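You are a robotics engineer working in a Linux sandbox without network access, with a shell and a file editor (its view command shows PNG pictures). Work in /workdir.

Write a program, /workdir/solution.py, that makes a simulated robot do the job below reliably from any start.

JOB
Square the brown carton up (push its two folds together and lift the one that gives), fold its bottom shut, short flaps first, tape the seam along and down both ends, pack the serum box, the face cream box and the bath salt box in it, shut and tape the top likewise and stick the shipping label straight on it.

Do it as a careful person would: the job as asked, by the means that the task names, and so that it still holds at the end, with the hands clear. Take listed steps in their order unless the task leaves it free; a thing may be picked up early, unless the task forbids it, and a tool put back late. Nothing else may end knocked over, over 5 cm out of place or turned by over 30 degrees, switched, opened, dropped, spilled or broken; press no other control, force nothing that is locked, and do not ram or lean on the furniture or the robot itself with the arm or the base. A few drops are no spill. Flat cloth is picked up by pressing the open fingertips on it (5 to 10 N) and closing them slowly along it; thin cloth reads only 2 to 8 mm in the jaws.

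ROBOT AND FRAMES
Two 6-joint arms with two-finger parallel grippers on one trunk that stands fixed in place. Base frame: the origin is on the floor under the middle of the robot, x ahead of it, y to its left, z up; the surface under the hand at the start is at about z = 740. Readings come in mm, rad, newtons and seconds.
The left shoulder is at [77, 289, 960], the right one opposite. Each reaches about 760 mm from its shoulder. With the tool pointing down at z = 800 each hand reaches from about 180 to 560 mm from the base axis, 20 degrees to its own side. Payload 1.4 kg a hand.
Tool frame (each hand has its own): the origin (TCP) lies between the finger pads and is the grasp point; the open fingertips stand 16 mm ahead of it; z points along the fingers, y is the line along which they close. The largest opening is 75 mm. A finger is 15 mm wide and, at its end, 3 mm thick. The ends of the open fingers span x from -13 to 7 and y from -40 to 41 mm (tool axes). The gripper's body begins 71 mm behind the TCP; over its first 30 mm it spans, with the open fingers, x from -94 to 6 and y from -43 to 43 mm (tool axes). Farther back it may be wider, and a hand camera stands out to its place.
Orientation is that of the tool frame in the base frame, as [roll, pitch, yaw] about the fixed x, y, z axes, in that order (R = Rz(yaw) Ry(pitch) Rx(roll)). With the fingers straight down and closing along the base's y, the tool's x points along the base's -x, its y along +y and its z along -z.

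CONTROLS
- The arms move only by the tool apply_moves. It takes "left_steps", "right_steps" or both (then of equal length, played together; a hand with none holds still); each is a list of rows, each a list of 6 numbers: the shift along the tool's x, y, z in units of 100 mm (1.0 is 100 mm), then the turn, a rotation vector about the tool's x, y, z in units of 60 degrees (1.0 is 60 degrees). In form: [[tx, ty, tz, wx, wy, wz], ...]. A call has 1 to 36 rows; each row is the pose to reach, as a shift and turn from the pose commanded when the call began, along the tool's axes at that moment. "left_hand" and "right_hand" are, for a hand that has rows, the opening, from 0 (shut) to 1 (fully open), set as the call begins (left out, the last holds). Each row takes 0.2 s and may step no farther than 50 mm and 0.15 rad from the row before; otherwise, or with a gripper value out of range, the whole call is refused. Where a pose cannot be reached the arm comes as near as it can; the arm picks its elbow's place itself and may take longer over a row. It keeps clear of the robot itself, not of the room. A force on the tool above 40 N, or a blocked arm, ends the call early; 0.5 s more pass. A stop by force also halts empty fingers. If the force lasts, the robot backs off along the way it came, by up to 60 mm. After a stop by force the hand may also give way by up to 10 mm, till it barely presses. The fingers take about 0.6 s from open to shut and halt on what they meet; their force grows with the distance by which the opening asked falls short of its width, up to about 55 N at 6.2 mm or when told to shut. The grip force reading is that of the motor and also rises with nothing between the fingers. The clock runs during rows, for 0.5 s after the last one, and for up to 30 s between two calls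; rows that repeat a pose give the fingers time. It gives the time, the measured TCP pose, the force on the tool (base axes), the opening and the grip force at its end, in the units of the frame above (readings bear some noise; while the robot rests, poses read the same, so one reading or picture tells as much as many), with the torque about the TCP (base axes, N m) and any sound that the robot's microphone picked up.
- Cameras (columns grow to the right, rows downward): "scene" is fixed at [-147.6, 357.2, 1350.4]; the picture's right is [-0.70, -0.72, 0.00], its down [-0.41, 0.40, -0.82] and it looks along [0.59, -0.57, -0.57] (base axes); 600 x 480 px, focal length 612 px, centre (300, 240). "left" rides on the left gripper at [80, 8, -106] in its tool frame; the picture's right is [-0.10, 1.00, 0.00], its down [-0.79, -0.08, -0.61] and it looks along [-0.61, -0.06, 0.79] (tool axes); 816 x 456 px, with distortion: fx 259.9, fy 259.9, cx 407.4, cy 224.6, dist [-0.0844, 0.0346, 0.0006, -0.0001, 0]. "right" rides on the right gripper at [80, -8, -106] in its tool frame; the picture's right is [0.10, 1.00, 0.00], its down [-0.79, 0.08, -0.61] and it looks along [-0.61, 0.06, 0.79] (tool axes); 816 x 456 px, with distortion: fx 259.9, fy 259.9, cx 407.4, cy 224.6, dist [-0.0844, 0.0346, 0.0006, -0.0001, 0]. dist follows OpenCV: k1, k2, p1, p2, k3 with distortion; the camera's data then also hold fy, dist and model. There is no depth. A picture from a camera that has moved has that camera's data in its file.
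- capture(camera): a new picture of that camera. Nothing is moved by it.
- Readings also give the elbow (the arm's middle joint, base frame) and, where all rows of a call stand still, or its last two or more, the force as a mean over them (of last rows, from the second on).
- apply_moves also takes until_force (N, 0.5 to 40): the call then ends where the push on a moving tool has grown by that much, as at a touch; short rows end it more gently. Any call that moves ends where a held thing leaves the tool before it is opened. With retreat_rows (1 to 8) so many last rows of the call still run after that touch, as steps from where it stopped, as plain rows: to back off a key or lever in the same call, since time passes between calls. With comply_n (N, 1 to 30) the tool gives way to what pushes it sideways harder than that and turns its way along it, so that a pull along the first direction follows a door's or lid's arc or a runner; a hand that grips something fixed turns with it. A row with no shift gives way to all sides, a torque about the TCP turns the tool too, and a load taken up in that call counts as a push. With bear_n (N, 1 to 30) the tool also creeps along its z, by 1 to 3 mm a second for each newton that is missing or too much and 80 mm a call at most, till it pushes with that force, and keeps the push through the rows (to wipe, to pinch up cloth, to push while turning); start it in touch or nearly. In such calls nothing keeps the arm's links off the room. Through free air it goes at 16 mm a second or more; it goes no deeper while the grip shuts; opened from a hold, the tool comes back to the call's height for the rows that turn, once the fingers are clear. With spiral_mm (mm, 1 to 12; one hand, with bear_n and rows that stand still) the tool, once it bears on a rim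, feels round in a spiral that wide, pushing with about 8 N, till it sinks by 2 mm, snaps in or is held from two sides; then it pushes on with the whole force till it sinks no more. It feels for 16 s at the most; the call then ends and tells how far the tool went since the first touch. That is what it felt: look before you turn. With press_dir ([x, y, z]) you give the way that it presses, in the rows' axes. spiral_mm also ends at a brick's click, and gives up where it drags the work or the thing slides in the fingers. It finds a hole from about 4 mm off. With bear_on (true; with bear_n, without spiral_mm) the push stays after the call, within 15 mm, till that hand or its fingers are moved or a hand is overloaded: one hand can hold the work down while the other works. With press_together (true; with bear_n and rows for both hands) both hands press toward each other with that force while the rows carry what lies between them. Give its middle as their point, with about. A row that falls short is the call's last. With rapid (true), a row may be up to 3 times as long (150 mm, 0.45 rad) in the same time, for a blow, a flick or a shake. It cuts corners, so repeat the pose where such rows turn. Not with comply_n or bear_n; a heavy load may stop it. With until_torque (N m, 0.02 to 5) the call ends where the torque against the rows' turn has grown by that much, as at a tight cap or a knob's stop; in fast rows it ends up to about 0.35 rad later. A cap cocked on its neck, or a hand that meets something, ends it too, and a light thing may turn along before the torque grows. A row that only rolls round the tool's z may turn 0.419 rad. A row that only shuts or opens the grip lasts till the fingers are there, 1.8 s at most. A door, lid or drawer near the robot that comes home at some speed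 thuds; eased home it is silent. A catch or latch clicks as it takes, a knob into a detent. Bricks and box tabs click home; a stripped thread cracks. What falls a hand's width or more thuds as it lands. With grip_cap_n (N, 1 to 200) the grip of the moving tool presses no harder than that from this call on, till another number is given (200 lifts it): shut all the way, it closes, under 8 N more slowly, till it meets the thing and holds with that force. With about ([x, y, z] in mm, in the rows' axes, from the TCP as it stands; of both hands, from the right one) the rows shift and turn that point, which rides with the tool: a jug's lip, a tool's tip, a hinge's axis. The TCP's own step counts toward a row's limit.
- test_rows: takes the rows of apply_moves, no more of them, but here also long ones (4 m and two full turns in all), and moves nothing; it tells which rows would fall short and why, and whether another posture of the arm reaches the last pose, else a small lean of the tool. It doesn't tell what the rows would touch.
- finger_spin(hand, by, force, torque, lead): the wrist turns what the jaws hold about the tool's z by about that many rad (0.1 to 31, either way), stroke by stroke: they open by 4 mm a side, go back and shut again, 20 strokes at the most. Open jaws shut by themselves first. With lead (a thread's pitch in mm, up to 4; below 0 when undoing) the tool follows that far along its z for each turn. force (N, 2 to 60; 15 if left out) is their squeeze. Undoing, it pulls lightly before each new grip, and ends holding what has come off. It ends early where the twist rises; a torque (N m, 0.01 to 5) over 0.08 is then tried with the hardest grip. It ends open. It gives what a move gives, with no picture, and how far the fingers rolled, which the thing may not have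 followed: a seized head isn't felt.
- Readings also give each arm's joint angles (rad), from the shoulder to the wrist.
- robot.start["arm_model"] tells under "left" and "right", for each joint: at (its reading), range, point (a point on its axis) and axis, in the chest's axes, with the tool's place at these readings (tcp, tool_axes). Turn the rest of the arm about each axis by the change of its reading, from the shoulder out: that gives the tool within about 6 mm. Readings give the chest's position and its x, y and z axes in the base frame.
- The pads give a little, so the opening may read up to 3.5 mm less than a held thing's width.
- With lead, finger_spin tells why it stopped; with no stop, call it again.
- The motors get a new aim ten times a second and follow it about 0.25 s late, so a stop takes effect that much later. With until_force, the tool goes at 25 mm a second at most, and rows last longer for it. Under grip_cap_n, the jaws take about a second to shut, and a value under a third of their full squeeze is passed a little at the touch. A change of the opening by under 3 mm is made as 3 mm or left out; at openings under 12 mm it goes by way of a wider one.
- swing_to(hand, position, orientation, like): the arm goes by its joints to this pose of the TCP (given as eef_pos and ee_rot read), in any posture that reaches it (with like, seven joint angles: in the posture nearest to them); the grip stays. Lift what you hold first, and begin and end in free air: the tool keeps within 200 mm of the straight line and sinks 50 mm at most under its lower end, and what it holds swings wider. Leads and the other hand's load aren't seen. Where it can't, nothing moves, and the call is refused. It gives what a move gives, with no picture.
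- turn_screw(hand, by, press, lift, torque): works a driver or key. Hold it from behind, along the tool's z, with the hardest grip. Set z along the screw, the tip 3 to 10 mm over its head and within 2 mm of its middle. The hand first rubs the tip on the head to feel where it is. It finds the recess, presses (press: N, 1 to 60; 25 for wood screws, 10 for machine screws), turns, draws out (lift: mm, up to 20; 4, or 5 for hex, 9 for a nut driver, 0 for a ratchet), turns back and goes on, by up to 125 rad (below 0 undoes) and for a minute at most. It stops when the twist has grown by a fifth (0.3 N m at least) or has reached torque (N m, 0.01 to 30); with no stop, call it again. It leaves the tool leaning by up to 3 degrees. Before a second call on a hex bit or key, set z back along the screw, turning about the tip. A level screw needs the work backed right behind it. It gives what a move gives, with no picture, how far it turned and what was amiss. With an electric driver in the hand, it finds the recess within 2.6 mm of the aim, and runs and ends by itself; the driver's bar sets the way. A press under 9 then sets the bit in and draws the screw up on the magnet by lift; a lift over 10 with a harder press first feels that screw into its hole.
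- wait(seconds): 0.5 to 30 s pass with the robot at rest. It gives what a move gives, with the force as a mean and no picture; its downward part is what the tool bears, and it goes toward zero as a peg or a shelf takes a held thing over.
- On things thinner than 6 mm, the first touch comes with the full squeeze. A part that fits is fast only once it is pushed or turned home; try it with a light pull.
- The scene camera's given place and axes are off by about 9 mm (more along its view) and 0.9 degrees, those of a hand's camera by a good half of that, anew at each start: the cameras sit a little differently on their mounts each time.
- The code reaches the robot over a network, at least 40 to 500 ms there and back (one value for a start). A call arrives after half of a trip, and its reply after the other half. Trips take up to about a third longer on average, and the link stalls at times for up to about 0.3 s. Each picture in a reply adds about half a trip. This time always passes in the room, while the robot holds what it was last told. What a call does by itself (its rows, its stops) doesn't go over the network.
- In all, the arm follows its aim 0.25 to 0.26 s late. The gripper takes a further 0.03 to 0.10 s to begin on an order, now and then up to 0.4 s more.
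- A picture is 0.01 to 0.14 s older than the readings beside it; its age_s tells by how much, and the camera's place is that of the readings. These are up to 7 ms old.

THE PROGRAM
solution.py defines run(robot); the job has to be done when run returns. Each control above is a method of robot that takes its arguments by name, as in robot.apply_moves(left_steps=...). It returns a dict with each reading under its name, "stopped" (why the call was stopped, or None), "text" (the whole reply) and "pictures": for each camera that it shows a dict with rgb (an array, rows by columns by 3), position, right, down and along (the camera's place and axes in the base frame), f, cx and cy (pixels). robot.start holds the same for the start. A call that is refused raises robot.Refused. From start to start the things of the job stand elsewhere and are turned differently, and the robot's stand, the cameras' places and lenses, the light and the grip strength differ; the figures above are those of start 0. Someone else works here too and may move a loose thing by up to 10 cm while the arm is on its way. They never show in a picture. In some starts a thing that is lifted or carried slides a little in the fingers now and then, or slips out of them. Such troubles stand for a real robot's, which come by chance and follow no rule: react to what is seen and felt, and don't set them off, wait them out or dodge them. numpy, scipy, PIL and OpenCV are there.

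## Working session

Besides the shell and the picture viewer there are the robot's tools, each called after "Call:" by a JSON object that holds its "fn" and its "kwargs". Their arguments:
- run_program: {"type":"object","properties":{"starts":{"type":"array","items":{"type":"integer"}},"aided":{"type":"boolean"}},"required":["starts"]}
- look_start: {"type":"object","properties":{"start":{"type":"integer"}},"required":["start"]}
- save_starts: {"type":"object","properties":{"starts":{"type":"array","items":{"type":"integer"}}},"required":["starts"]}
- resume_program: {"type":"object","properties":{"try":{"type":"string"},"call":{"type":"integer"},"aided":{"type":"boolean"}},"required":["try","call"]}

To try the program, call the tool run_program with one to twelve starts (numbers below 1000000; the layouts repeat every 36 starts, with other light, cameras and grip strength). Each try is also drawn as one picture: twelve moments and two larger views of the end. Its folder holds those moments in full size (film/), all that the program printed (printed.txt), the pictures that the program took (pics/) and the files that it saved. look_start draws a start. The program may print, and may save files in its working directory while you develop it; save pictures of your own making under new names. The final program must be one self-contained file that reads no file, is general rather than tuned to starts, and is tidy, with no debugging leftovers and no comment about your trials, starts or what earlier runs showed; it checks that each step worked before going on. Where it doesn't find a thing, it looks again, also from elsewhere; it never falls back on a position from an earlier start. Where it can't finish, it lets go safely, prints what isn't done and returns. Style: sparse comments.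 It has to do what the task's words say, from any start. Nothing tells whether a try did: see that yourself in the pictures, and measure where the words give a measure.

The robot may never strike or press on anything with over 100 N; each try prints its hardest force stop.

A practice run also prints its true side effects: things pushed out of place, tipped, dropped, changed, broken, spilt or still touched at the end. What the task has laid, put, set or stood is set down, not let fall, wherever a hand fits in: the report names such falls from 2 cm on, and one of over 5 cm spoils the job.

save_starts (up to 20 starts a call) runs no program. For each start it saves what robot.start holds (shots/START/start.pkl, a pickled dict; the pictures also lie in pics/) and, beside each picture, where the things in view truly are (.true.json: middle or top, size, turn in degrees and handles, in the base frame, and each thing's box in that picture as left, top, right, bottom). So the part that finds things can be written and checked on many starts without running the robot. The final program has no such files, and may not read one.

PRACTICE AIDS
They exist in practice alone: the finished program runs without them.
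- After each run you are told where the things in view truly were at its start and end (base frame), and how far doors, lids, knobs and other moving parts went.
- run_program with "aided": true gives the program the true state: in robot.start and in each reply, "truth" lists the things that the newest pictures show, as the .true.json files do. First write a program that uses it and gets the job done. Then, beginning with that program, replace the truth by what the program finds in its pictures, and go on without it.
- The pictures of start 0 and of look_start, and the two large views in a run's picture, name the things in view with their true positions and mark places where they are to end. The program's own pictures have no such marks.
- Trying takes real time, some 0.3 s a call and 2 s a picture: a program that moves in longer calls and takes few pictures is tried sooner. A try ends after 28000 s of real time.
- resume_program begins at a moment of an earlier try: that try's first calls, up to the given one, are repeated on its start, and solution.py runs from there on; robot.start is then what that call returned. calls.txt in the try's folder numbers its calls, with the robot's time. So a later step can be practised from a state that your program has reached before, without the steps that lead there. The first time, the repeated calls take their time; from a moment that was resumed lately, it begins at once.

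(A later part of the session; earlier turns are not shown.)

```bash
cd /workdir; cat lib/a_geom.py lib/b_motion.py
```

```text
import contextlib
import copy
import itertools
import re

import cv2
import numpy as np
from scipy.optimize import least_squares
from scipy.spatial.transform import Rotation

HANDS = ("left", "right")
OTHER = {"left": "right", "right": "left"}
SIDE = {"left": 1.0, "right": -1.0}
X, Y, Z = np.eye(3)
TABLE = 740.0


# ---------------------------------------------------------------- geometry

def unit(v):
    v = np.asarray(v, float)
    return v / np.linalg.norm(v, axis=-1, keepdims=True)


def dot(a, b):
    return (a * b).sum(-1)


def rot(axis, deg):
    v = unit(axis) * np.radians(np.asarray(deg, float))[..., None]
    return Rotation.from_rotvec(v.reshape(-1, 3)).as_matrix().reshape(v.shape[:-1] + (3, 3))


def rotvec(R):
    return Rotation.from_matrix(R.reshape(-1, 3, 3)).as_rotvec().reshape(R.shape[:-1])


def pose(p=(0, 0, 0), R=np.eye(3)):
    p, R = np.asarray(p, float), np.asarray(R, float)
    T = np.zeros(np.broadcast_shapes(p.shape[:-1], R.shape[:-2]) + (4, 4))
    T[..., :3, :3], T[..., :3, 3], T[..., 3, 3] = R, p, 1.0
    return T


def inv(T):
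    return np.linalg.inv(T)


def put(T, pts):
    return np.asarray(pts, float) @ T[:3, :3].T + T[:3, 3]


def spun(R, v):
    return (R[..., :3, :3] @ np.asarray(v, float)[..., None])[..., 0]


def frame(z, x):
    """Axes with the given z, and x as near to the given one as can be."""
    z = unit(z)
    x = unit(x - z * dot(np.asarray(x, float), z)[..., None])
    z = np.broadcast_to(z, x.shape)
    return np.stack([x, np.cross(z, x), z], -1)


def heading(deg):
    a = np.radians(deg)
    return np.stack([np.cos(a), np.sin(a), 0.0 * a], -1)


def bearing(v):
    return float(np.degrees(np.arctan2(v[1], v[0])))


def wrap(deg, period=360.0):
    return (deg + period / 2) % period - period / 2


def grid_of(*axes):
    return np.array(list(itertools.product(*axes)), float)


def shifted(T, d):
    return pose(T[..., :3, 3] + d, T[..., :3, :3])


def blend(A, B, s):
    R = A[:3, :3] @ Rotation.from_rotvec(s * rotvec(A[:3, :3].T @ B[:3, :3])).as_matrix()
    return pose(A[:3, 3] + s * (B[:3, 3] - A[:3, 3]), R)


def apart(A, B):
    """Distance and angle between poses."""
    cos = ((A[..., :3, :3] * B[..., :3, :3]).sum((-1, -2)) - 1) / 2
    return np.linalg.norm(B[..., :3, 3] - A[..., :3, 3], axis=-1), np.arccos(np.clip(cos, -1, 1))


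def orientations(axis, upto, step=12, rolls=20):
    """Tool orientations whose fingers lie within upto degrees of axis."""
    F = frame(axis, np.array([-1.0, 0.013, -0.7]))
    zs = [F[:, 2]]
    for t in np.radians(np.arange(step, upto + 1, step)):
        a = np.linspace(0, 2 * np.pi, max(4, int(2 * np.pi * np.sin(t) / np.radians(step))), endpoint=False)
        zs += list(np.c_[np.sin(t) * np.cos(a), np.sin(t) * np.sin(a), np.full(len(a), np.cos(t))] @ F.T)
    return (frame(np.array(zs), F[:, 0] + 0.01)[:, None] @ rot(Z, np.arange(0, 360, rolls))).reshape(-1, 3, 3)


# ---------------------------------------------------------------- the arm

Q_LO = np.array([-2.583, -1.536, 0.035, -1.536, 0.035, -2.059])
Q_HI = np.array([3.019, 2.059, 3.054, 1.536, 3.107, 2.059])
UPPER, FORE, FORE_BEND = 264.0, float(np.hypot(245.0, 60.0)), float(np.arctan2(60.0, 245.0))
WRIST, HAND_LEN, HAND_OFF = 74.0, 166.3, 44.0
TIP = np.array([1.0, 0.0, 16.0])
PALM = 22
TIP_CORNERS = np.array([[x, y, 16.0] for x in (7, -5) for y in (2, -2)])


def root(hand):
    return np.array([60.0, 300.0 * SIDE[hand], 960.0])


def nominal_mount(hand):
    return pose([79.5, 7.7 * SIDE[hand], -106.0], frame([-0.6092, -0.0597 * SIDE[hand], 0.7908], [-0.0975 * SIDE[hand], 0.9952, 0.0]))


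def links(hand, q):
    """Points on the six joint axes, the axes, and the tool's pose."""
    s = SIDE[hand]
    q1, q2, q3, q4, q5, q6 = (np.asarray(q)[..., i, None] for i in range(6))
    e = np.cos(q1) * X - s * np.sin(q1) * Y
    n = np.cos(q1) * Y + s * np.sin(q1) * X
    along = lambda a: np.sin(a) * e + np.cos(a) * Z
    shoulder = root(hand) + 20.0 * e
    elbow = shoulder + UPPER * along(q2)
    wrist = elbow + FORE * along(q2 + q3 - FORE_BEND)
    d = along(q2 + q3 + q4)
    centre = wrist + WRIST * d
    b = s * (q5 - np.pi / 2)
    z, y0 = np.cos(b) * d + np.sin(b) * n, np.cos(b) * n - np.sin(b) * d
    k = np.cross(n, d)
    x = np.cos(q6) * k - s * np.sin(q6) * y0
    T = pose(centre + HAND_LEN * z + HAND_OFF * x, np.stack([x, np.cross(z, x), z], -1))
    points = np.stack([root(hand) + 0 * e, shoulder, elbow, wrist, centre, centre], -2)
    return points, np.stack([-s * Z + 0 * e, n, n, n, -s * k, -s * z], -2), T


def fk(hand, q):
    return links(hand, q)[2]


def ik(hand, T):
    """Joint angles for a tool pose, and the reach to spare in units of 100 mm."""
    s = SIDE[hand]
    x, z = T[..., :3, 0], T[..., :3, 2]
    v = T[..., :3, 3] - HAND_LEN * z - HAND_OFF * x - root(hand)
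    yaw = np.arctan2(v[..., 1], v[..., 0])
    e, n = heading(np.degrees(yaw)), heading(np.degrees(yaw) + 90)
    b = np.arcsin(np.clip(dot(z, n), -1, 1))
    a4 = np.arctan2(dot(z, e), z[..., 2]) % (2 * np.pi)
    d = np.sin(a4)[..., None] * e + np.cos(a4)[..., None] * Z
    r, h = dot(v, e) - 20.0 - WRIST * np.sin(a4), v[..., 2] - WRIST * np.cos(a4)
    reach = np.hypot(r, h)
    bend = np.arccos(np.clip((reach ** 2 - UPPER ** 2 - FORE ** 2) / (2 * UPPER * FORE), -1, 1))
    q2 = np.arctan2(r, h) - np.arctan2(FORE * np.sin(bend), UPPER + FORE * np.cos(bend))
    q3 = bend + FORE_BEND
    y0 = np.cos(b)[..., None] * n - np.sin(b)[..., None] * d
    roll = np.arctan2(dot(x, y0), dot(x, np.cross(y0, z)))
    return np.stack([-s * yaw, q2, q3, a4 - q2 - q3, np.pi / 2 + s * b, -s * roll], -1), (UPPER + FORE - 4.0 - reach) / 100.0


def hand_balls(opening):
    """Spheres (x, y, z, radius) round the hand in its tool frame; the first four are the fingertips, and PALM is the first behind the fingers."""
    finger = [(7, 2, 16), (-5, 2, 16), (7, 6, -10), (-22, 6, -10), (8, 15, -32), (-42, 15, -28), (-66, 20, -39),
              (-92, 24, -45), (8, 25, -60), (-42, 25, -60), (-92, 24, -65)]
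    balls = [(x, s * (opening / 2 + y), z, 0) for x, y, z in finger for s in (-1, 1)]
    balls += [(x, y, -85, 15) for x in (-8, -44, -80) for y in (-32, 0, 32)]
    balls += [(-44, 0, -120, 36), (-44, 0, -166, 46), (85, 0, -122, 24), (50, 0, -125, 9), (20, 0, -125, 9)]
    return np.array(balls, float)


def arm_balls(hand, q, carried, base=np.eye(4)):
    """The spheres that the tool carries, two round the wrist's motor and, last of all, five along the forearm."""
    points, axes, T = links(hand, q)
    k = np.linspace(0, 1, 5)[:, None]
    P = np.concatenate([carried[:, :3] @ np.swapaxes(T[..., :3, :3], -1, -2) + T[..., None, :3, 3],
                        points[..., 4:5, :] + SIDE[hand] * axes[..., 4:5, :] * [[72], [45]],
                        points[..., 3:4, :] * (1 - k) + points[..., 2:3, :] * k], -2)
    radii = np.broadcast_to(np.r_[carried[:, 3], 36, 36, 46, 38, 38, 45, 55][:, None], P.shape[:-1] + (1,))
    return np.concatenate([put(base, P), radii], -1).astype(np.float32)


def box(p, R, half):
    return pose(p, R), np.asarray(half, float)


def corners(T, half, more):
    """Points round a box that is widened by more."""
    return put(T, np.r_[grid_of((-1, 0, 1), (-1, 0, 1), (1,)), grid_of((-1, 1), (-1, 1), (-1,))] * (half + [more, more, 0]))


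def box_gap(balls, T, half):
    d = np.abs((balls[..., :3] - T[:3, 3].astype(np.float32)) @ T[:3, :3].astype(np.float32)) - half.astype(np.float32)
    out = np.maximum(d, 0)
    return np.sqrt(np.einsum("...i,...i", out, out)) + np.minimum(np.maximum(np.maximum(d[..., 0], d[..., 1]), d[..., 2]), 0) - balls[..., 3]


def clearance(balls, boxes):
    gap = np.full(balls.shape[:-2], 200.0)
    for T, half in boxes:
        gap = np.minimum(gap, box_gap(balls, T, half).min(-1))
    return gap


def ball_gap(A, B):
    a, b = A[..., :3] - np.float32([400, 0, 900]), B[..., :3] - np.float32([400, 0, 900])
    d2 = dot(a, a)[..., :, None] + dot(b, b)[..., None, :] - 2 * a @ np.swapaxes(b, -1, -2)
    return (np.sqrt(np.maximum(d2, 0)) - A[..., :, None, 3] - B[..., None, :, 3]).min((-1, -2))


TRUNK = [box([0, 0, z - 200], np.eye(3), [x, 360, 200]) for x, z in ((160, 870), (140, 910))]
TRUNK += [box([60, y, 950], np.eye(3), [75, 60, 60]) for y in (-300, 300)] + [box([-100, 0, 1100], np.eye(3), [110, 190, 400])]
TOP = [box([600, 0, TABLE - 50], np.eye(3), [450, 1200, 50])]


def trunk_gap(balls):
    return clearance(balls[..., :-3, :], TRUNK) - 5
from a_geom import *
def trace(*a):  #D
    f = lambda w, i=0: w.arm.hand[0] + ':' + ','.join(f'{k[:4]}{m[i]:.1f}' for k, m in w.margins.items())  #D
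    print('   ', *[f(x) if isinstance(x, Ways) else f(*x) if isinstance(x, tuple) and isinstance(x[0], Ways) else np.round(x, 1).tolist() if isinstance(x, (np.ndarray, float, np.floating)) else x for x in a], flush=True)  #D


# ---------------------------------------------------------------- moving

STIFFNESS = np.array([80.0, 80, 80, 10, 10, 10])
STICTION = np.array([.005, .012, .011, .010, .008, .007])
NO_FORCE = np.zeros(3)


class Failed(Exception):
    pass


class Stopped(Failed):
    pass


class Moved(Failed):
    pass


class Arm:
    """One arm: its calibration, what it was told, and what it holds."""

    def __init__(self, hand):
        self.hand = hand
        self.base, self.offset, self.mount = np.eye(4), np.zeros(6), nominal_mount(hand)
        self.q = self.read = self.command = self.aim = None
        self.opening = self.width = 75.0
        self.push, self.play, self.gripping = NO_FORCE, np.zeros(6), False
        self.wood = np.zeros(3, np.float32)
        self.release()

    def hold(self, balls, weight=0.0, centre=NO_FORCE, lever=NO_FORCE):
        self.held, self.weight, self.centre, self.lever = balls, weight, centre, lever

    def release(self):
        self.hold(np.zeros((0, 4)))

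    def tool(self, q):
        return self.base @ fk(self.hand, q + self.offset)

    @property
    def at(self):
        return self.tool(self.q)

    @property
    def goal(self):
        return self.tool(self.aim)

    def solve(self, T):
        """Joint readings for a true tool pose, and their least distance to a limit."""
        q, spare = ik(self.hand, inv(self.base) @ T)
        q = q - self.offset
        return q, np.minimum(np.minimum(q - Q_LO, Q_HI - q).min(-1), 1.5 * spare)

    def balls(self, q, opening=None):
        return arm_balls(self.hand, q + self.offset, np.r_[hand_balls(self.width if opening is None else opening), self.held], self.base)

    def reckoned(self, q, opening):
        """The spheres without the calibration; by these the robot judges whether the arm would meet itself."""
        return arm_balls(self.hand, q, np.r_[hand_balls(opening), self.held])

    def lag(self, q, force):
        """How far the soft joints give under a force of the tool and the weight that it carries."""
        points, axes, T = links(self.hand, q)
        levers = lambda p: np.cross(axes, ((T[..., :3, 3] + spun(T, p))[..., None, :] - points) / 1000)
        return (dot(levers(self.lever), force[..., None, :]) + self.weight * levers(self.centre)[..., 2]) / STIFFNESS

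    def bearable(self, T, force):
        """The force, lessened so that the wrist does not give far enough to count as blocked."""
        q = self.solve(T)[0]
        turn = apart(fk(self.hand, q), fk(self.hand, q + self.lag(q, force)))[1]
        return force * (0.27 / np.maximum(turn, 0.27))[..., None]

    def told(self, T, force):
        """The reckoned spheres round the bare arm when it is commanded to press."""
        q = self.solve(T)[0]
        return arm_balls(self.hand, np.clip(q + self.lag(q, force), Q_LO, Q_HI), hand_balls(26.0))

    def order(self, q, force):
        self.play = np.clip(self.play + 1.5 * (q - self.aim), -STICTION, STICTION)
        self.aim, self.push = q, force
        return fk(self.hand, np.clip(q + self.play + self.lag(q, force), Q_LO + .01, Q_HI - .01))

    def exerted(self):
        """The force of the tool, by how far the joints trail their command."""
        idle = self.lag(self.q, NO_FORCE)
        J = np.array([self.lag(self.q, e) - idle for e in np.eye(3)]).T
        return np.linalg.lstsq(J, ik(self.hand, self.command)[0] - self.q - self.play - idle, rcond=None)[0]


class Ways:
    """Candidate tool paths (candidates x keys) of one arm, scored by their worst margin; 1 is ample."""

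    def __init__(self, arm, T, opening=0.0, count=600):
        q, room = arm.solve(T)
        keep = np.argsort(-room.min(1))[:max(int((room.min(1) > 0.08).sum()), 10)]
        self.arm, self.T, self.index, self.count, self.opening = arm, T[keep], keep, count, opening
        self.balls = arm.balls(q[keep], opening)
        self.margins = {"reach": room[keep].min(1) / 0.25, "trunk": trunk_gap(arm.reckoned(q[keep], opening)).min(1) / 12}
        self.bonus = -0.12 * np.abs(q[keep, 0] - arm.aim).max(-1)

    def clear(self, name, boxes, mm, keys=slice(None), first=0):
        self.margins[name] = clearance(self.balls[:, keys, first:], boxes).min(1) / mm
        return self.prune()

    def slope(self, touched, keys, give=0.0):
        """The fingers have to stand off what their tips touch."""
        far = np.minimum(np.linalg.norm(hand_balls(0)[4:, :3] - TIP, axis=1), 70)
        gaps = [box_gap(self.balls[:, k, 4:4 + len(far)], *b) / far for k, b in zip(keys, touched)]
        self.margins["slope"] = (np.min(gaps, (0, 2)) + give) / 0.25
        return self.prune()

    def pressing(self, force, keys=slice(None)):
        """The arm has to be able to press with this force."""
        force = self.arm.bearable(self.T[:, keys], force)
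        self.margins["trunk"] = np.minimum(self.margins["trunk"], trunk_gap(self.arm.told(self.T[:, keys], force)).min(1) / 10)
        strength = np.linalg.norm(force, axis=-1).min(1)
        self.bonus += 0.25 * (strength - strength.max())
        return self.prune()

    def score(self):
        M = np.array(list(self.margins.values()))
        return np.minimum(M.min(0), 1.3) + 0.2 * np.minimum(M, 2).mean(0) + self.bonus

    def prune(self, count=None):
        keep = np.argsort(-self.score())[:count or self.count]
        self.T, self.balls, self.index, self.bonus = self.T[keep], self.balls[keep], self.index[keep], self.bonus[keep]
        self.margins = {k: m[keep] for k, m in self.margins.items()}
        return self

    def margin(self, i=0):
        return np.min([m[i] for m in self.margins.values()], 0)

    def by_group(self, groups, size):
        """The best margin in each group of size candidates."""
        best = np.full(groups, -9.0)
        np.maximum.at(best, self.index // size, self.margin(slice(None)))
        return best

    def best(self):
        trace('way', self.arm.hand, self)  #D
        if self.margin() < 0:
            raise Failed("the hand cannot get there")
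        return list(self.T[0])


def best_pair(a, b, keys=(-1,)):
    """The best two ways of the two arms that keep apart."""
    ia, ib = (np.unique(np.geomspace(1, len(w.T), 36).astype(int) - 1) for w in (a, b))
    joints = lambda w, i: w.arm.solve(w.T[i][:, [min(k, w.T.shape[1] - 1) for k in keys]])[0]
    A, B = (w.arm.reckoned(joints(w, i), w.opening)[:, :, ::2] for w, i in ((a, ia), (b, ib)))
    gap = np.array([ball_gap(one, B).min(1) for one in A])
    sa, sb = a.score()[ia][:, None], b.score()[ib][None]
    i, j = np.unravel_index(np.argmax(np.minimum(np.minimum(sa, sb), (gap - 28) / 22) + 0.3 * (sa + sb)), gap.shape)
    trace('pair', round(float(gap[i, j])), (a, ia[i]), (b, ib[j]))  #D
    if min(a.margin(ia[i]), b.margin(ib[j]), gap[i, j] - 15) < 0:
        raise Failed("the hands cannot get there")
    return a.T[ia[i]], b.T[ib[j]]


POINTING = orientations(-Z, 96)


def fingertip_paths(points, normals, turns=None, facing=0.15):
    """Poses of shut fingers whose tips touch a surface at the points, in all orientations that face it."""
    R = POINTING[:, None] if turns is None else (turns[:, None] @ POINTING[None, :, None]).reshape(-1, len(points), 3, 3)
    R = np.broadcast_to(R, (len(R), len(points), 3, 3))
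    R = R[(dot(R[..., 2], normals) < -facing).all(1)]
    return touching(points, normals, R)


def touching(points, normals, R):
    tips = TIP_CORNERS @ np.swapaxes(R, -1, -2)
    middle = tips.mean(-2)
    sunk = dot(tips, normals[..., None, :]).min(-1) - dot(middle, normals)
    return pose(points - middle - sunk[..., None] * normals, R)


def touch_ways(arm, paths, touched, boxes, facing=0.6):
    """Ways of the shut fingertips along any of the paths, on the level tops of the touched boxes."""
    w = Ways(arm, np.concatenate([fingertip_paths(p, np.tile(Z, (len(p), 1)), facing=facing) for p in paths]))
    w.bonus -= 0.8 * w.T[:, 0, 2, 2]
    return w.clear("room", boxes, 20).slope(touched, range(len(touched)), 0.1)


def resting_pose(hand):
    return pose([300, 380 * SIDE[hand], 980], frame([0.2, 0, -1], -X))


class Mover:
    def __init__(self, robot):
        self.robot, self.heard, self.berth = robot, "", 35.0
        self.arms = {h: Arm(h) for h in HANDS}
        self.left, self.right = self.arms["left"], self.arms["right"]
        self.rng = np.random.default_rng(0)
        self.note(robot.start)
        for arm in self.arms.values():
            arm.command, arm.aim = arm.read, arm.q

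    def note(self, reply):
        for h, arm in self.arms.items():
            if h + "_eef_pos" in reply:
                arm.read = pose(reply[h + "_eef_pos"], Rotation.from_euler("xyz", reply[h + "_ee_rot"]).as_matrix())
                arm.q, arm.opening = np.delete(reply[h + "_joint angles"], 2), reply[h + "_opening"]
        return reply

    def call(self, name, **args):
        return self.note(getattr(self.robot, name)(**args))

    def play(self, paths, grips=None, hold=0, **options):
        """Runs lists of (joint readings, force) as rows."""
        grips = grips or {}
        paths = {h: paths.get(h) or [(self.arms[h].aim, self.arms[h].push)] for h in {*paths, *grips}}
        if not paths:
            return
        count = max(map(len, paths.values())) + hold
        keys = {h: [self.arms[h].order(*p[min(i, len(p) - 1)]) for i in range(count)] for h, p in paths.items()}
        for h, width in grips.items():
            self.arms[h].width, self.arms[h].gripping = width, False
            options[h + "_hand"] = width / 75.0
        rows, resumes = self.rows(keys), 4
        while rows:
            steps = {}
            for h, p in rows.items():
                D = inv(self.arms[h].command) @ np.array(p[:36])
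                steps[h + "_steps"] = np.c_[D[:, :3, 3] / 100, rotvec(D[:, :3, :3]) / (np.pi / 3)].tolist()
                self.arms[h].command = p[:36][-1]
            reply = self.call("apply_moves", **steps, **options)
            self.heard += "".join(line for line in reply["text"].splitlines() if line.startswith("heard"))
            if not reply["stopped"] and "out of reach" not in reply["text"]:
                rows = {h: p[36:] for h, p in rows.items() if p[36:]}
                continue
            # A stop resets the commands of both arms. A hand that only touched a thing may also be said to have lost it.
            lost = re.search(r"row (\d+) \((\w+) hand\): the held thing", reply["stopped"] or "")
            if not (lost and resumes) or self.arms[lost[2]].gripping:
                self.berth += 12 * ("other arm" in reply["text"])
                self.settle()
                raise Stopped(reply["stopped"] or "a pose is out of reach")
            left = {h: p[min(int(lost[1]), len(p)) - 1:] for h, p in rows.items()}
            keys = {h: left.get(h) or [arm.command] * len(next(iter(left.values()))) for h, arm in self.arms.items()}
            self.resync()
            rows, resumes = self.rows({h: [blend(self.arms[h].command, p[0], 0.5)] + p for h, p in keys.items()}), resumes - 1

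    def rows(self, keys):
        """The commands that lead through the keys in steps that are allowed."""
        limit = np.array([49.0, 0.148])
        legs = {h: list(zip([self.arms[h].command] + p, p)) for h, p in keys.items()}
        parts = np.max([[np.max(apart(*leg) / limit) for leg in p] for p in legs.values()], 0).astype(int) + 1
        return {h: [blend(*leg, (j + 1) / n) for leg, n in zip(p, parts) for j in range(n)] for h, p in legs.items()}

    def resync(self):
        """Sets the arms' commands to where they stand."""
        for arm in self.arms.values():
            arm.command = arm.read
            with contextlib.suppress(self.robot.Refused):
                self.call("swing_to", hand=arm.hand, position=arm.read[:3, 3].tolist(), like=np.insert(arm.q, 2, 0.0).tolist(),
                          orientation=Rotation.from_matrix(arm.read[:3, :3]).as_euler("xyz").tolist())

    def settle(self):
        self.resync()
        for arm in self.arms.values():
            arm.aim, arm.push, arm.play = arm.q, NO_FORCE, np.zeros(6)

    def grip(self, hand, force, hold, **goal):
        self.go(grips={hand: 0}, hold=hold, options=dict(grip_cap_n=force), **goal)
        self.arms[hand].gripping = True
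        return self.arms[hand].opening

    def ungrip(self, hand, opening, hold, **goal):
        self.go(grips={hand: opening}, hold=hold, options=dict(grip_cap_n=200), **goal)

    def go(self, mm=35.0, rad=0.12, rows=1, grips=None, hold=0, options=None, **goals):
        """Straight moves, in step for both hands, through lists of poses or of (pose, force)."""
        legs = {}
        for h, G in goals.items():
            G = [g if isinstance(g, tuple) else (g, NO_FORCE) for g in (G if isinstance(G, list) else [G])]
            legs[h] = [(self.arms[h].goal, self.arms[h].push)] + G
        paths = {h: [] for h in legs}
        for i in range(max(map(len, legs.values()), default=1) - 1):
            moving = {h: L[i:i + 2] for h, L in legs.items() if i + 1 < len(L)}
            n = max([rows] + [int(np.ceil(np.max(apart(a[0], b[0]) / np.array([mm, rad])))) for a, b in moving.values()])
            for h, ((A, f), (B, g)) in moving.items():
                for s in np.arange(1, n + 1) / n:
                    paths[h].append((self.arms[h].solve(blend(A, B, s))[0], f + (g - f) * s))
        self.play(paths, grips, hold, **(options or {}))

    def curve(self, arm, goal, boxes, other, opening, margin=25.0):
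        """A joint-space curve to goal that keeps off the boxes and the other arm, and how badly it fails to."""
        s = np.linspace(0, 1, 25)[:, None]
        line, bows = arm.aim + s * (goal - arm.aim), np.c_[3 * s * (1 - s) ** 2, 3 * s * s * (1 - s)]

        def gaps(Q):
            B, own = arm.balls(Q, opening), arm.reckoned(Q, opening)
            gap = np.minimum(clearance(B, boxes), trunk_gap(own) + 10)
            return B, gap if other is None else np.minimum(gap, ball_gap(own, other) - self.berth)

        ends, end_gaps = gaps(line[[0, -1]])

        def cost(bend):
            Q = np.clip(line + bows @ bend, np.minimum(Q_LO + .05, line), np.maximum(Q_HI - .05, line))
            Q[..., 2] = np.maximum(Q[..., 2], np.minimum(0.55, line[:, 2]))
            B, gap = gaps(Q)
            away = [np.linalg.norm(B[..., ::6, :3] - e[::6, :3], axis=-1).min(-1) for e in ends]
            need = np.minimum(margin, np.minimum(end_gaps[0] + 0.15 * away[0], end_gaps[1] + 0.15 * away[1]) - 2)
            T = fk(arm.hand, Q)
            mm, rad = apart(T[..., 1:, :, :], T[..., :-1, :, :])
            short = np.maximum(need - gap, 0)
            return np.maximum(mm / 45, rad / 0.14).sum(-1) + short.sum(-1) + 2 * short.max(-1), short.max(-1), Q

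        best = [c[0] for c in cost(np.zeros((1, 2, 6)))]
        for attempt in range(4):
            if best[1] < 4 + 2 * attempt:
                break
            mean, spread = np.zeros((2, 6)), np.full((2, 6), 0.3 + 0.15 * attempt)
            for _ in range(7):
                bend = mean + spread * self.rng.standard_normal((40, 2, 6))
                bend[0] = mean
                total, short, Q = cost(bend)
                elite = np.argsort(total)[:6]
                mean, spread = bend[elite].mean(0), 0.5 * spread + 0.4 * bend[elite].std(0)
                if total[elite[0]] < best[0]:
                    best = [total[elite[0]], short[elite[0]], Q[elite[0]]]
        return best[2], best[1]

    def travel(self, boxes, grips=None, **goals):
        """Free moves round the obstacles, of both hands at once where they can pass each other."""
        grips = grips or {}
        wide = {h: max(arm.width, grips.get(h, 0)) for h, arm in self.arms.items()}
        goal = {h: self.arms[h].solve(T)[0] for h, T in goals.items()}
        shape = lambda h, q: self.arms[h].reckoned(q, wide[h])
        if len(goal) == 2:
            plan = {h: self.curve(self.arms[h], goal[h], boxes, None, wide[h]) for h in HANDS}
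            gap = ball_gap(*(shape(h, plan[h][0]) for h in HANDS))
            if gap.min() < min(self.berth + 23, gap[0] - 2, gap[-1] - 2):
                first = max(HANDS, key=lambda h: ball_gap(shape(h, plan[h][0]), shape(OTHER[h], self.arms[OTHER[h]].aim)).min())
                for h in (first, OTHER[first]):
                    self.travel(boxes, {k: v for k, v in grips.items() if k == h}, **{h: goals[h]})
                return
        else:
            plan = {h: self.curve(self.arms[h], goal[h], boxes, shape(OTHER[h], self.arms[OTHER[h]].aim), wide[h]) for h in goal}
        if max(short for _, short in plan.values()) > 18:
            raise Failed("no free way for the arm")
        steps = [apart(T[1:], T[:-1]) for T in (fk(h, Q) for h, (Q, _) in plan.items())]
        time = np.r_[0, np.cumsum(np.max([np.maximum(mm / 45, rad / 0.135) for mm, rad in steps], 0) + 1e-6)]
        when = np.linspace(0, time[-1], int(time[-1]) + 2)[1:]
        paths = {h: [(q, NO_FORCE) for q in np.array([np.interp(when, time, c) for c in Q.T]).T] for h, (Q, _) in plan.items()}
        # Fingers that may still be round something shut only when they are away.
        late = {h: g for h, g in grips.items() if g < self.arms[h].width and clearance(self.arms[h].balls(self.arms[h].q)[:4], boxes) < 8}
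        self.play(paths, {h: g for h, g in grips.items() if h not in late})
        self.play({}, late, 2)
```

```bash
cd /workdir; cat lib/d_tape.py lib/c_flaps.py
```

```text
from c_flaps import *


# ---------------------------------------------------------------- the tape gun

ROLLER = np.array([141.5, -50.5, 29.0])
GUN_BALLS = np.array([[141.5, -50.5, 29, 24], [118, -26, 29, 26], [-45, -17, 29, 21], [-90, -17, 29, 21], [-138, -17, 29, 21]] +
                     [[*(26 * heading(a) + [36.5, 9, 29]), 32] for a in range(0, 360, 72)])
# The roller's way in legs of (along the carton, height over the rim, pitch of the handle, push along, push down).
TAPE_RUN = dict(near=[(160, -70, 85, 0, 0)],
                start=[(131, -69, 85, 0, 0), (125.5, -68, 85, -4, 0), (125.5, -66, 85, -5, -0.5)],
                up=[(125.5, -22, 85, -5, -1)],
                over=[(125.5, -10, 85, -1.5, -1), (125, 6, 85, -1, -1), (120, 18, 85, -0.5, -0.5), (108, 18, 85, -0.5, 0), (103, 14, 85, -0.5, 5),
                      (45, 15, 88, -0.5, 8)],
                along=[(5, 15, 78, 0, 8), (-30, 15, 68, 0, 8), (-65, 15, 54, 0, 8), (-100, 15, 42, 0, 7), (-110, 15, 40, 0, 5), (-120, 15, 39, -1, 2.5),
                       (-133, 13, 38, -1, 0), (-134, -10, 37, 0, 0)],
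                end=[(-125.5, -12, 37, 3, 0.5), (-125.5, -15, 37, 5, 0.5)],
                down=[(-125.5, -78, 37, 5, 0.5)],
                cut=[(-125.5, -79, 45, 5, 0.5), (-125.5, -73, 53, 4, 0), (-140, -62, 55, 0, 0), (-165, -45, 55, 0, 0), (-170, 25, 60, 0, 0)])


def gun_grasp(flipped=1, along=-55.0, tilt=25.0, lean=0.0):
    return pose(np.multiply.outer(along, X) + [0, -17, 22], rot(X, lean) @ rot(Y, -tilt) @ frame(-Z, -X) @ rot(Z, 180 * flipped))


def moved_balls(T, balls):
    points = T[..., None, :3, 3] + spun(T[..., None, :, :], balls[:, :3])
    return np.concatenate([points, np.broadcast_to(balls[:, 3:], points.shape[:-1] + (1,))], -1)


TAPING = gun_grasp()
HOLDING, BACKING = 12.5, 2.5
CARRYING = grid_of((0, 1), (-55, -80), (0, 15, 30), (0, -12, -24))


class Taper(Folder):
    def carry_ways(self, places):
        """Ways to grasp the gun where it lies and to let it go at each of the places."""
        up, down = placed(self.places["gun"]) @ gun_grasp(*CARRYING.T), placed(places)[:, None] @ gun_grasp(*CARRYING.T[:3])
        T = np.stack(np.broadcast_arrays(up, down), 2).reshape(-1, 2, 4, 4)
        w = Ways(self.right, np.concatenate([T, T @ pose([0, 0, -70])], 1), 46, len(T))
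        w.bonus = -0.5 * np.abs(dot(w.T[:, 0, :3, 2], heading(self.places["gun"][2])) - 0.2) + 0.04 * CARRYING[w.index % len(CARRYING), 3]
        return w.clear("room", self.things("gun", "flat carton"), 20)

    def parking(self):
        """A place for the gun, away from the work, where the hand can take it the way that it tapes."""
        now = self.places["gun"]
        P = grid_of(np.arange(max(self.edge + 75, 330), 540, 30), np.arange(min(now[1] - 80, -620), -520, 30), range(0, 80, 10))
        T = placed(P) @ TAPING
        w = Ways(self.right, np.stack([T, T @ pose([0, 0, -70])], 1), 46, len(P)).clear("room", self.things("gun", "flat carton"), 20)
        balls = moved_balls(placed(P), GUN_BALLS)
        margin = np.min([w.by_group(len(P), 1), self.carry_ways(P).by_group(len(P), len(CARRYING)), clearance(balls, self.things("gun")) / 20], 0)
        best = np.argmax(np.minimum(margin, 1.1) - 0.002 * np.maximum((balls[..., 1] + balls[..., 3]).max(1), -640) + 0.05 * np.minimum(margin, 2))
        trace('parking', P[best], margin[best])  #D
        return P[best]

    def return_gun(self):
        """Puts the gun back where it lay, or as near to there as the hand reaches."""
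        steps = grid_of((0, -14, -26), (0, 14, 26), (0, -9, -18, 9))
        steps = steps[np.linalg.norm(steps[:, :2], axis=1) < 32]
        margin = self.carry_ways(self.gun_home + steps).by_group(len(steps), len(CARRYING))
        self.move_gun(self.gun_home + steps[np.argmax(np.minimum(margin, 0.8) - np.linalg.norm(steps, axis=1) / 100)])

    def take_gun(self, *style):
        grasp, at = gun_grasp(*style[:3]), lambda: placed(self.places["gun"]) @ gun_grasp(*style)
        self.approach("gun", lambda: self.reach("right", at() @ pose([0, 0, -70]), 46), ["right"], 18)
        T, D = at(), inv(grasp)
        self.go(mm=20, right=[T @ pose([0, 0, -45]), T])
        width = self.grip("right", 200, 3)
        self.show('gun gripped')  #D
        if not 15 < width < 28:
            raise Failed("the gun is not in the hand")
        self.grasp, self.gun_place = grasp, self.places.pop("gun")
        self.right.hold(moved_balls(D, GUN_BALLS), 4.2, put(D, [10, 0, 25]), put(D, ROLLER))
        self.right.width = 24.0
        self.go(mm=25, right=shifted(T, 80 * Z))

    def put_gun(self, place):
        T = placed(place) @ self.grasp
        self.travel(self.around(), right=shifted(T, 70 * Z))
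        self.go(mm=14, hold=1, right=[shifted(T, 12 * Z), (T, -2 * Z)])
        self.right.release()
        self.places["gun"] = place
        self.go(rows=2, right=T)
        self.go(grips=dict(right=46), hold=2)
        self.go(right=T @ pose([0, 0, -70]))

    def drop_check(self):
        """After a mishap with the gun: lays it down, or finds it if it has left the hand."""
        if len(self.right.held) and self.right.opening > 15:
            return self.put_gun(self.gun_place)
        if len(self.right.held):
            gun = self.right.at @ inv(self.grasp)
            self.places["gun"] = np.r_[gun[:2, 3], bearing(gun[:3, 0])]
            self.right.release()
            self.withdraw()
        self.locate("gun")

    def move_gun(self, place):
        def act():
            w = self.carry_ways(place[None])
            w.best()
            self.take_gun(*CARRYING[w.index[0]])
            self.put_gun(place)

        def review():
            if len(self.right.held) or not self.glimpse("gun", "right"):
                self.drop_check()

        there = lambda p: np.linalg.norm(p[:2] - place[:2]) < 18 and abs(wrap(p[2] - place[2])) < 7
        self.persist(act, review, lambda: there(self.places["gun"]))

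    def off_the_run(self, w, key, push, run):
        """Scores the left hand's ways by their push and their distance from the gun and from the right arm."""
        T, forces = (np.array(part) for part in zip(*run))
        w.pressing(push, [key])
        told = self.left.told(w.T[:, key], self.left.bearable(w.T[:, key], push))
        w.margins["arm"] = (np.min([ball_gap(told, one) for one in self.right.told(T, forces)], 0) - 36) / 18
        balls = w.balls[:, key].copy()
        balls[:, -3:, 3] += [20, 40, 40]
        w.margins["gun"] = (np.min([ball_gap(balls, one) for one in moved_balls(T @ inv(TAPING), GUN_BALLS)], 0) - 5) / 22
        return w.clear("room", self.room(), 25)

    def hold_ways(self, c, run):
        """Where the left hand can press both long flaps down, a finger on each."""
        flip, lean, side, twist = grid_of((1, -1), (10, 20, 30, 36, 42), (-6, 0, 6), (-12, 0, 12)).T
        R = rot(Z, twist) @ rot(-c.v, lean) @ rot(c.u, side) @ frame(-Z, flip[:, None] * c.u)
        w = Ways(self.left, pose(c.point(-68, 0) + np.array([62, 20, 4])[:, None] * Z - (R @ TIP)[:, None], R[:, None]), 38)
        w.bonus -= (0.04 * np.abs(side) + 0.02 * np.abs(twist) + 0.015 * lean)[w.index]
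        w.margins["reach"] += 0.4
        return self.off_the_run(w, 2, BACKING * c.u - HOLDING * Z, run["start"] + run["up"] + run["over"])

    def beside_ways(self, c, run):
        """Where the left hand can press on the far flap while the gun passes."""
        spots = [c.point(u, v, 3)[None] for u in (-45, -15, 15) for v in (50, 58)]
        w = Ways(self.left, np.concatenate([fingertip_paths(p, Z[None], facing=0.45) for p in spots]), 0.0, 2000)
        w.bonus += -0.5 * w.T[:, 0, 2, 2] - 0.003 * np.abs((w.T[:, 0, :3, 3] - c.point(0, 0)) @ c.u)
        return self.off_the_run(w.slope([c.flap("B", 90)], [0]), 0, -HOLDING * Z, run["over"][-1:] + run["along"] + run["down"] + run["cut"])

    def tape_margin(self, c):
        run = self.tape_run(c)
        reach = self.right.solve(np.array([T for leg in run.values() for T, _ in leg]))[1].min()
        return min(reach / 0.4, self.beside_ways(c, run).margin() - 0.25)

    def tape_run(self, c):
        def key(u, up, pitch, along, down):
            R = frame(-c.v, np.cos(np.radians(pitch)) * c.u - np.sin(np.radians(pitch)) * Z)
            return pose(c.point(u, 0, up - 1) - R @ ROLLER, R) @ TAPING, along * c.u - down * Z

        return {name: [key(*k) for k in leg] for name, leg in TAPE_RUN.items()}

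    def lay_tape(self):
        """While the left hand holds the flaps shut, the gun rolls up one end wall, along the seam and down the other."""
        c = self.carton
        run = self.tape_run(c)
        (above, halfway, down), (press,) = self.hold_ways(c, run).best(), self.beside_ways(c, run).best()
        self.approach_carton(lambda: self.travel(self.around(), dict(left=75), left=above), ["left"])
        self.go(mm=10, left=[(blend(above, halfway, 0.5), NO_FORCE), (halfway, -7 * Z)])
        self.show('halfway')  #D
        self.go(rows=3, grips=dict(left=36), left=(down, self.left.bearable(down, BACKING * c.u - HOLDING * Z)))
        self.show('held')  #D
        if self.left.at[2, 3] > down[2, 3] + 12:
            raise Failed("the flaps do not go down")
        self.carton = Sealed(c.state, c.rim)
        self.travel(self.around(), right=run["near"][0][0])
        aside = self.roll(run["near"])[1] * -Z
        aside += self.roll(run["start"], aside)[1] @ c.u * c.u
        if abs(aside @ c.u) > 22:
            raise Failed("the carton is not where the roller meets it")
        if "rip" not in self.roll(run["up"], aside)[0]:
            raise Failed("the tape does not take")
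        follows = "rip" in self.roll(run["over"], aside)[0]
        self.go(mm=14, left=[down, shifted(down, 30 * Z)])
        self.go(grips=dict(left=0), left=shifted(press, 30 * Z))
        self.go(mm=12, rows=3, left=[press, (press, self.left.bearable(press, -HOLDING * Z))])
        self.show('beside')  #D
        aside = aside * [1, 1, 0]
        aside -= self.roll(run["along"], aside)[1] * Z
        aside += self.roll(run["end"], aside)[1] @ c.u * c.u
        self.rolled_down = "rip" in self.roll(run["down"], aside)[0] and follows
        self.roll(run["cut"], aside)
        self.go(left=[press, shifted(press, 35 * Z)])

    def roll(self, leg, aside=0.0):
        """Runs a leg of the roller's way. Gives what was heard, and how far the roller ends from its aim."""
        self.heard = ""
        self.go(mm=10, right=[(shifted(T, aside), force) for T, force in leg])
        self.roller(self.heard)  #D
        return self.heard, put(self.right.at, self.right.lever) - put(self.right.goal, self.right.lever)

    def check_tape(self):
        """Looks whether the flaps are shut, and how far the tape runs."""
        rim, creased = self.carton.rim, dict(L=90, R=90, F=48, B=48)
        views = self.track(Carton(self.carton.state, rim, **creased), rise=50, swings=(0, 100))
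        self.carton = follow(views, Sealed(self.carton.state, rim), 15, 4)[0]
        seam, *ends = self.carton.tape_shares(views)
        self.tape_seen(views, seam, ends)  #D
        self.taped = not any(share < 0.45 for share in (seam, *ends)) and (self.rolled_down or seam > 0.75 and ends[0] > 0.6)
        if not seam > 0.15:
            self.carton = follow(views, Carton(self.carton.state, rim, **creased), 15, 4)[0]

    def tape(self):
        def act():
            if not len(self.right.held):
                if not isinstance(self.carton, Sealed):
                    self.centre(self.tape_margin)
                T = placed(self.places["gun"]) @ TAPING
                if self.right.solve(np.array([T, T @ pose([0, 0, -70])]))[1].min() < 0.08:
                    self.move_gun(self.parking())
                self.take_gun()
            self.lay_tape()
            self.put_gun(self.gun_place)

        def review():
            if len(self.right.held) or not self.glimpse("gun", "right"):
                self.back_off()
                self.drop_check()
            self.check_tape()

        self.taped = self.rolled_down = False
        self.persist(act, review, lambda: self.taped)

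    def back_off(self):
        """Takes the gun off the carton, or else straight up."""
        if len(self.right.held) and self.right.opening > 15:
            at = self.right.at
            off = put(at, self.right.lever) - self.carton.point(0, 0, -150) if self.carton else 999 * Z
            with contextlib.suppress(Stopped):
                self.go(mm=12, right=[at, shifted(at, 45 * unit(off) if np.linalg.norm(off[:2]) < 190 else 20 * Z)])
from b5_look import *


# ---------------------------------------------------------------- the flaps

FOLDER = dict(L="left", B="left", R="right", F="right")
LONG_ANGLES = np.array([20.0, 45, 65, 84])
SPREAD_ANGLES, SPREAD_PUSH = np.array([-14.0, -32, -32, -10]), np.array([3.0, 4, 4, 0])
CREASING_PUSH = 8.0
SHORT_ANGLES = np.array([0.0, 25, 50, 75, 100, 128])


class Folder(Finder):
    @property
    def stand(self):
        return self.stands[self.carton.rim]

    def flap_ways(self, hand, name, place, bends=()):
        """Ways to pinch a flap, take the carton to a place by it and there bend it through some angles."""
        c, angles = self.carton, (self.carton.angle[name], *bends)
        goal = c.at(np.r_[place, min(c.shear, 0) if bends else c.shear, c.state[4:]])
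        grid = grid_of(range(-75, 76, 25) if name in "FB" else (-25, 0, 25), (52,), range(-60, 61, 15), (1, -1))
        if c.angle["L"] > 70:
            grid = np.r_[grid, grid_of((-101,), (56,), (-90, -70, -50), (1, -1))]
        T = [c.flap_grasp(name, angles[0], *grid.T)] + [goal.flap_grasp(name, a, *grid.T) for a in angles]
        off = [shifted(K @ pose([0, 0, -28]), 42 * state.flap_axes(name, a)[0]) for K, state, a in ((T[0], c, angles[0]), (T[-1], goal, angles[-1]))]
        w = Ways(self.arms[hand], np.stack([off[0], *T, off[1]], 1), 34)
        w.bonus -= 0.005 * (np.abs(grid[:, 0]) + np.abs(grid[:, 2]))[w.index]
        return w.clear("carton", c.parts(name), 12, [0, 1]).clear("flap", [c.flap(name)], 12, [1], PALM).clear("room", self.room(), 25)

    def pinch(self, hands):
        if not all([1 < self.grip(hand, 35, 3) < 8 for hand in hands]):
            raise Failed("the flap is not in the hand")

    def lead_flaps(self, paths):
        near = {h: paths[h][0] if h in paths else resting_pose(h) for h in HANDS}
        self.approach_carton(lambda: self.travel(self.around(), dict.fromkeys(paths, 36), **near), list(paths))
        self.go(mm=15, **{h: T[1] for h, T in paths.items()})
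        self.pinch(paths)
        self.go(mm=10, rad=0.06, hold=1, **{h: [shifted(T[1], 4 * Z), shifted(T[2], 4 * Z), *T[2:-1]] for h, T in paths.items()})
        self.show('led')  #D
        self.carton.state = np.r_[self.stand, self.carton.state[3:]]
        self.go(hold=2, grips=dict.fromkeys(paths, 30), options=dict(grip_cap_n=200))
        self.go(mm=22, **{h: T[-1] for h, T in paths.items()})

    def shift(self):
        """Slides the standing carton to its place by one of its long flaps."""
        w = max((self.flap_ways(h, k, self.stand) for h in HANDS for k in "FB"), key=lambda w: w.score()[0])
        self.lead_flaps({w.arm.hand: w.best()})

    def centre(self, margin=lambda c: 1.0, far=48):
        """Shifts the carton back to its stand if it has strayed far, or to where the arms have little margin."""
        def fine():
            off = strayed(self.carton.state, self.stand) + 1.5 * abs(self.carton.yaw - self.stand[2])
            return off < 14 or off < far and margin(self.carton) > 0.25

        self.persist(self.shift, self.track, fine, 3, lambda: margin(self.carton) > 0)

    def reach_flaps(self, grips, goals):
        goals = {FOLDER[k]: T for k, T in goals.items()}
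        self.approach_carton(lambda: self.travel(self.around(), grips, **goals), HANDS)

    def spread_long(self):
        """Both hands bend the long flaps outward, so that the short ones pass between them."""
        ways = lambda: [self.flap_ways(FOLDER[k], k, self.stand, (-17, -35, -35, -12)) for k in "BF"]
        self.centre(lambda c: min(w.margin() for w in ways()), 110)
        self.lead_flaps(dict(zip(HANDS, best_pair(*ways(), (0, 1, 2)))))
        self.carton.angle.update(F=-12.0, B=-12.0)
        self.carton.state = np.r_[self.stand, min(self.carton.shear, 5), self.carton.state[4:]]

    def finger_ways(self, c):
        """Ways for a finger of the left hand to come down inside its short flap and push it outward."""
        angles = np.r_[[np.clip(c.angle["L"], 0, 12) + 10] * 2, SPREAD_ANGLES]
        d, n = c.flap_axes("L", angles)
        T = fingertip_paths(c.hinge("L")[0] + 60 * d - 2 * n, -n, facing=-0.5 - angles[0] / 150)
        T[:, 0, :3, 3] += 36 * Z + 5 * c.u
        w = Ways(self.left, T)
        w.bonus -= w.T[:, 0, 2, 2]
        return w.slope([c.flap("L", angles[3])], [3], 0.2).clear("carton", c.parts("L"), 15).clear("room", self.room(), 25)

    def spread_short(self):
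        """The right hand bends a short flap outward while the left pushes the other, so that a hand fits into the carton."""
        ways = lambda c: [self.finger_ways(c), self.flap_ways("right", "R", c.state[:3], tuple(SPREAD_ANGLES))]
        self.centre(lambda c: min(w.margin() for w in ways(c)))
        c = self.carton
        L, R = best_pair(*ways(c), (0, 1, 2))
        self.reach_flaps(dict(left=0, right=36), dict(L=L[0], R=R[0]))
        self.go(mm=15, left=L[1], right=R[1])
        self.pinch(["right"])
        push = np.outer(SPREAD_PUSH, c.u)
        self.go(mm=10, rad=0.06, rows=2, left=list(zip(L[2:], -push)), right=list(zip(R[3:-1], push)))
        self.show('spread')  #D
        c.angle.update(L=-11.0, R=-11.0)
        self.ungrip("right", 30, 2)
        self.go(mm=22, left=L[0], right=R[-1])

    def short_ways(self, c):
        grid = grid_of((-12, 0, 12, 24, 36), (-8, 0, 8, 16), (-12, -6, 0, 6, 12), (-14, 0, 14), (-34, -24))
        first, final, pitch, twist, aside = grid.T
        ways = []
        for name in "LR":
            at, out, _ = c.hinge(name)
            d, n = c.flap_axes(name, np.r_[min(c.angle[name], 0), SHORT_ANGLES[1:]])
            lean = first[:, None] + (final - first)[:, None] * SHORT_ANGLES / SHORT_ANGLES[-1]
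            R = rot(Z, twist)[:, None] @ rot(np.cross(Z, out), lean) @ rot(out, pitch)[:, None] @ frame(-Z, -c.across)
            outward = np.sign(R[0, 0, :, 1] @ out)
            tips = np.tile(at + 55 * d + 3.5 * n, (len(grid), 1, 1))
            tips[:, -1] = at - 15 * out - 38 * Z - 29 * outward * R[:, -1, :, 1]
            w = Ways(self.arms[FOLDER[name]], pose(tips + aside[:, None, None] * c.across - R @ (TIP - 39 * outward * Y), R), 75)
            w.bonus -= 0.01 * (np.abs(twist) + np.abs(final) + 2 * np.maximum(-first, 0))[w.index]
            ways.append(w.clear("flaps", [c.flap(k, -12) for k in "FB"], 14).clear("room", self.room(), 25, [0, -1]))
        return ways

    def fold_short(self):
        """Each open hand bends a short flap in with its inner finger, then pinches it toward its wall."""
        c = self.carton
        paths = dict(zip("LR", best_pair(*self.short_ways(c), (-3, -2))))
        normals = {k: c.flap_axes(k, SHORT_ANGLES)[1] for k in paths}
        push = np.interp(SHORT_ANGLES, [0, 25, 100, 128], [0, 3.2, 4.2, 3.5])[:, None]
        self.reach_flaps(dict.fromkeys(HANDS, 75), {k: shifted(T[0], 22 * normals[k][0]) for k, T in paths.items()})
        self.go(mm=12, **{FOLDER[k]: list(zip(T, -push * normals[k])) + [(T[-1], -2 * Z)] for k, T in paths.items()})
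        self.show('in')  #D
        self.go(grips=dict.fromkeys(HANDS, 17), hold=5, options=dict(grip_cap_n=200))
        self.show('pinched')  #D
        c.angle.update({k: 91.0 if self.arms[FOLDER[k]].opening < 28 else 72.0 for k in paths})
        with contextlib.suppress(Stopped):
            self.go(grips=dict.fromkeys(HANDS, 75), hold=2)
        self.go(**{FOLDER[k]: [T[-2], shifted(T[1], 40 * Z)] for k, T in paths.items()})

    def long_ways(self, c, name):
        """The left hand takes a long flap by its near end and rolls it in."""
        tilt, flip = grid_of((4, 8, 12, 16, 22, 30), (1, -1)).T
        angles = np.r_[c.angle[name], np.maximum(LONG_ANGLES, c.angle[name] + 2)]
        T = np.stack([c.flap_grasp(name, a, -103, 61, tilt - 90, flip) for a in angles], 1)
        w = Ways(self.left, np.concatenate([T[:, :1] @ pose([0, 0, -50]), T], 1), 4)
        w.margins["reach"] = w.margins["reach"] + 0.7
        return w.clear("flap", [c.flap("F" if name == "B" else "B")], 20).clear("room", self.room(), 25).pressing(-CREASING_PUSH * Z, slice(2, None))

    def fold_long(self, name):
        """Creases a long flap; the hand bears down on it, so that the carton neither slides nor tips."""
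        c = self.carton
        near, *T = self.long_ways(c, name).best()
        self.approach_carton(lambda: self.reach("left", near, 36), ["left"])
        self.go(mm=15, left=T[0])
        self.grip("left", 45, 3)
        self.show('flap held')  #D
        self.go(mm=12, rad=0.1, left=[(T[0], -6 * Z)] + [(K, self.left.bearable(K, -CREASING_PUSH * Z)) for K in T[1:]])
        self.call("wait", seconds=5)
        self.show('creased')  #D
        self.go(mm=12, left=[(T[-2], -5 * Z), (T[-3], -2 * Z)])
        c.angle[name] = 44.0
        self.ungrip("left", 24, 1, left=T[-3])
        self.go(mm=20, left=T[-3] @ pose([0, 0, -50]))

    def folded(self, names, least):
        return min(self.carton.angle[k] for k in names) > least

    def open_wide(self, names):
        act = self.spread_long if names == "BF" else self.spread_short
        self.persist(act, self.track, lambda: max(self.carton.angle[k] for k in names) < -3, 3,
                     lambda: max(self.carton.angle[k] for k in names) < 4)

    def fold_flaps(self):
        def short():
            self.open_wide("BF")
            self.centre(lambda c: min(w.margin() for w in self.short_ways(c)))
            self.fold_short()

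        def long(name):
            self.centre(lambda c: self.long_ways(c, name).margin())
            self.fold_long(name)

        self.persist(short, self.track, lambda: self.folded("LR", 80))
        for name in "BF":
            self.persist(lambda: long(name), self.track, lambda: self.folded(name, 40), 3, lambda: self.folded(name, 33))
```

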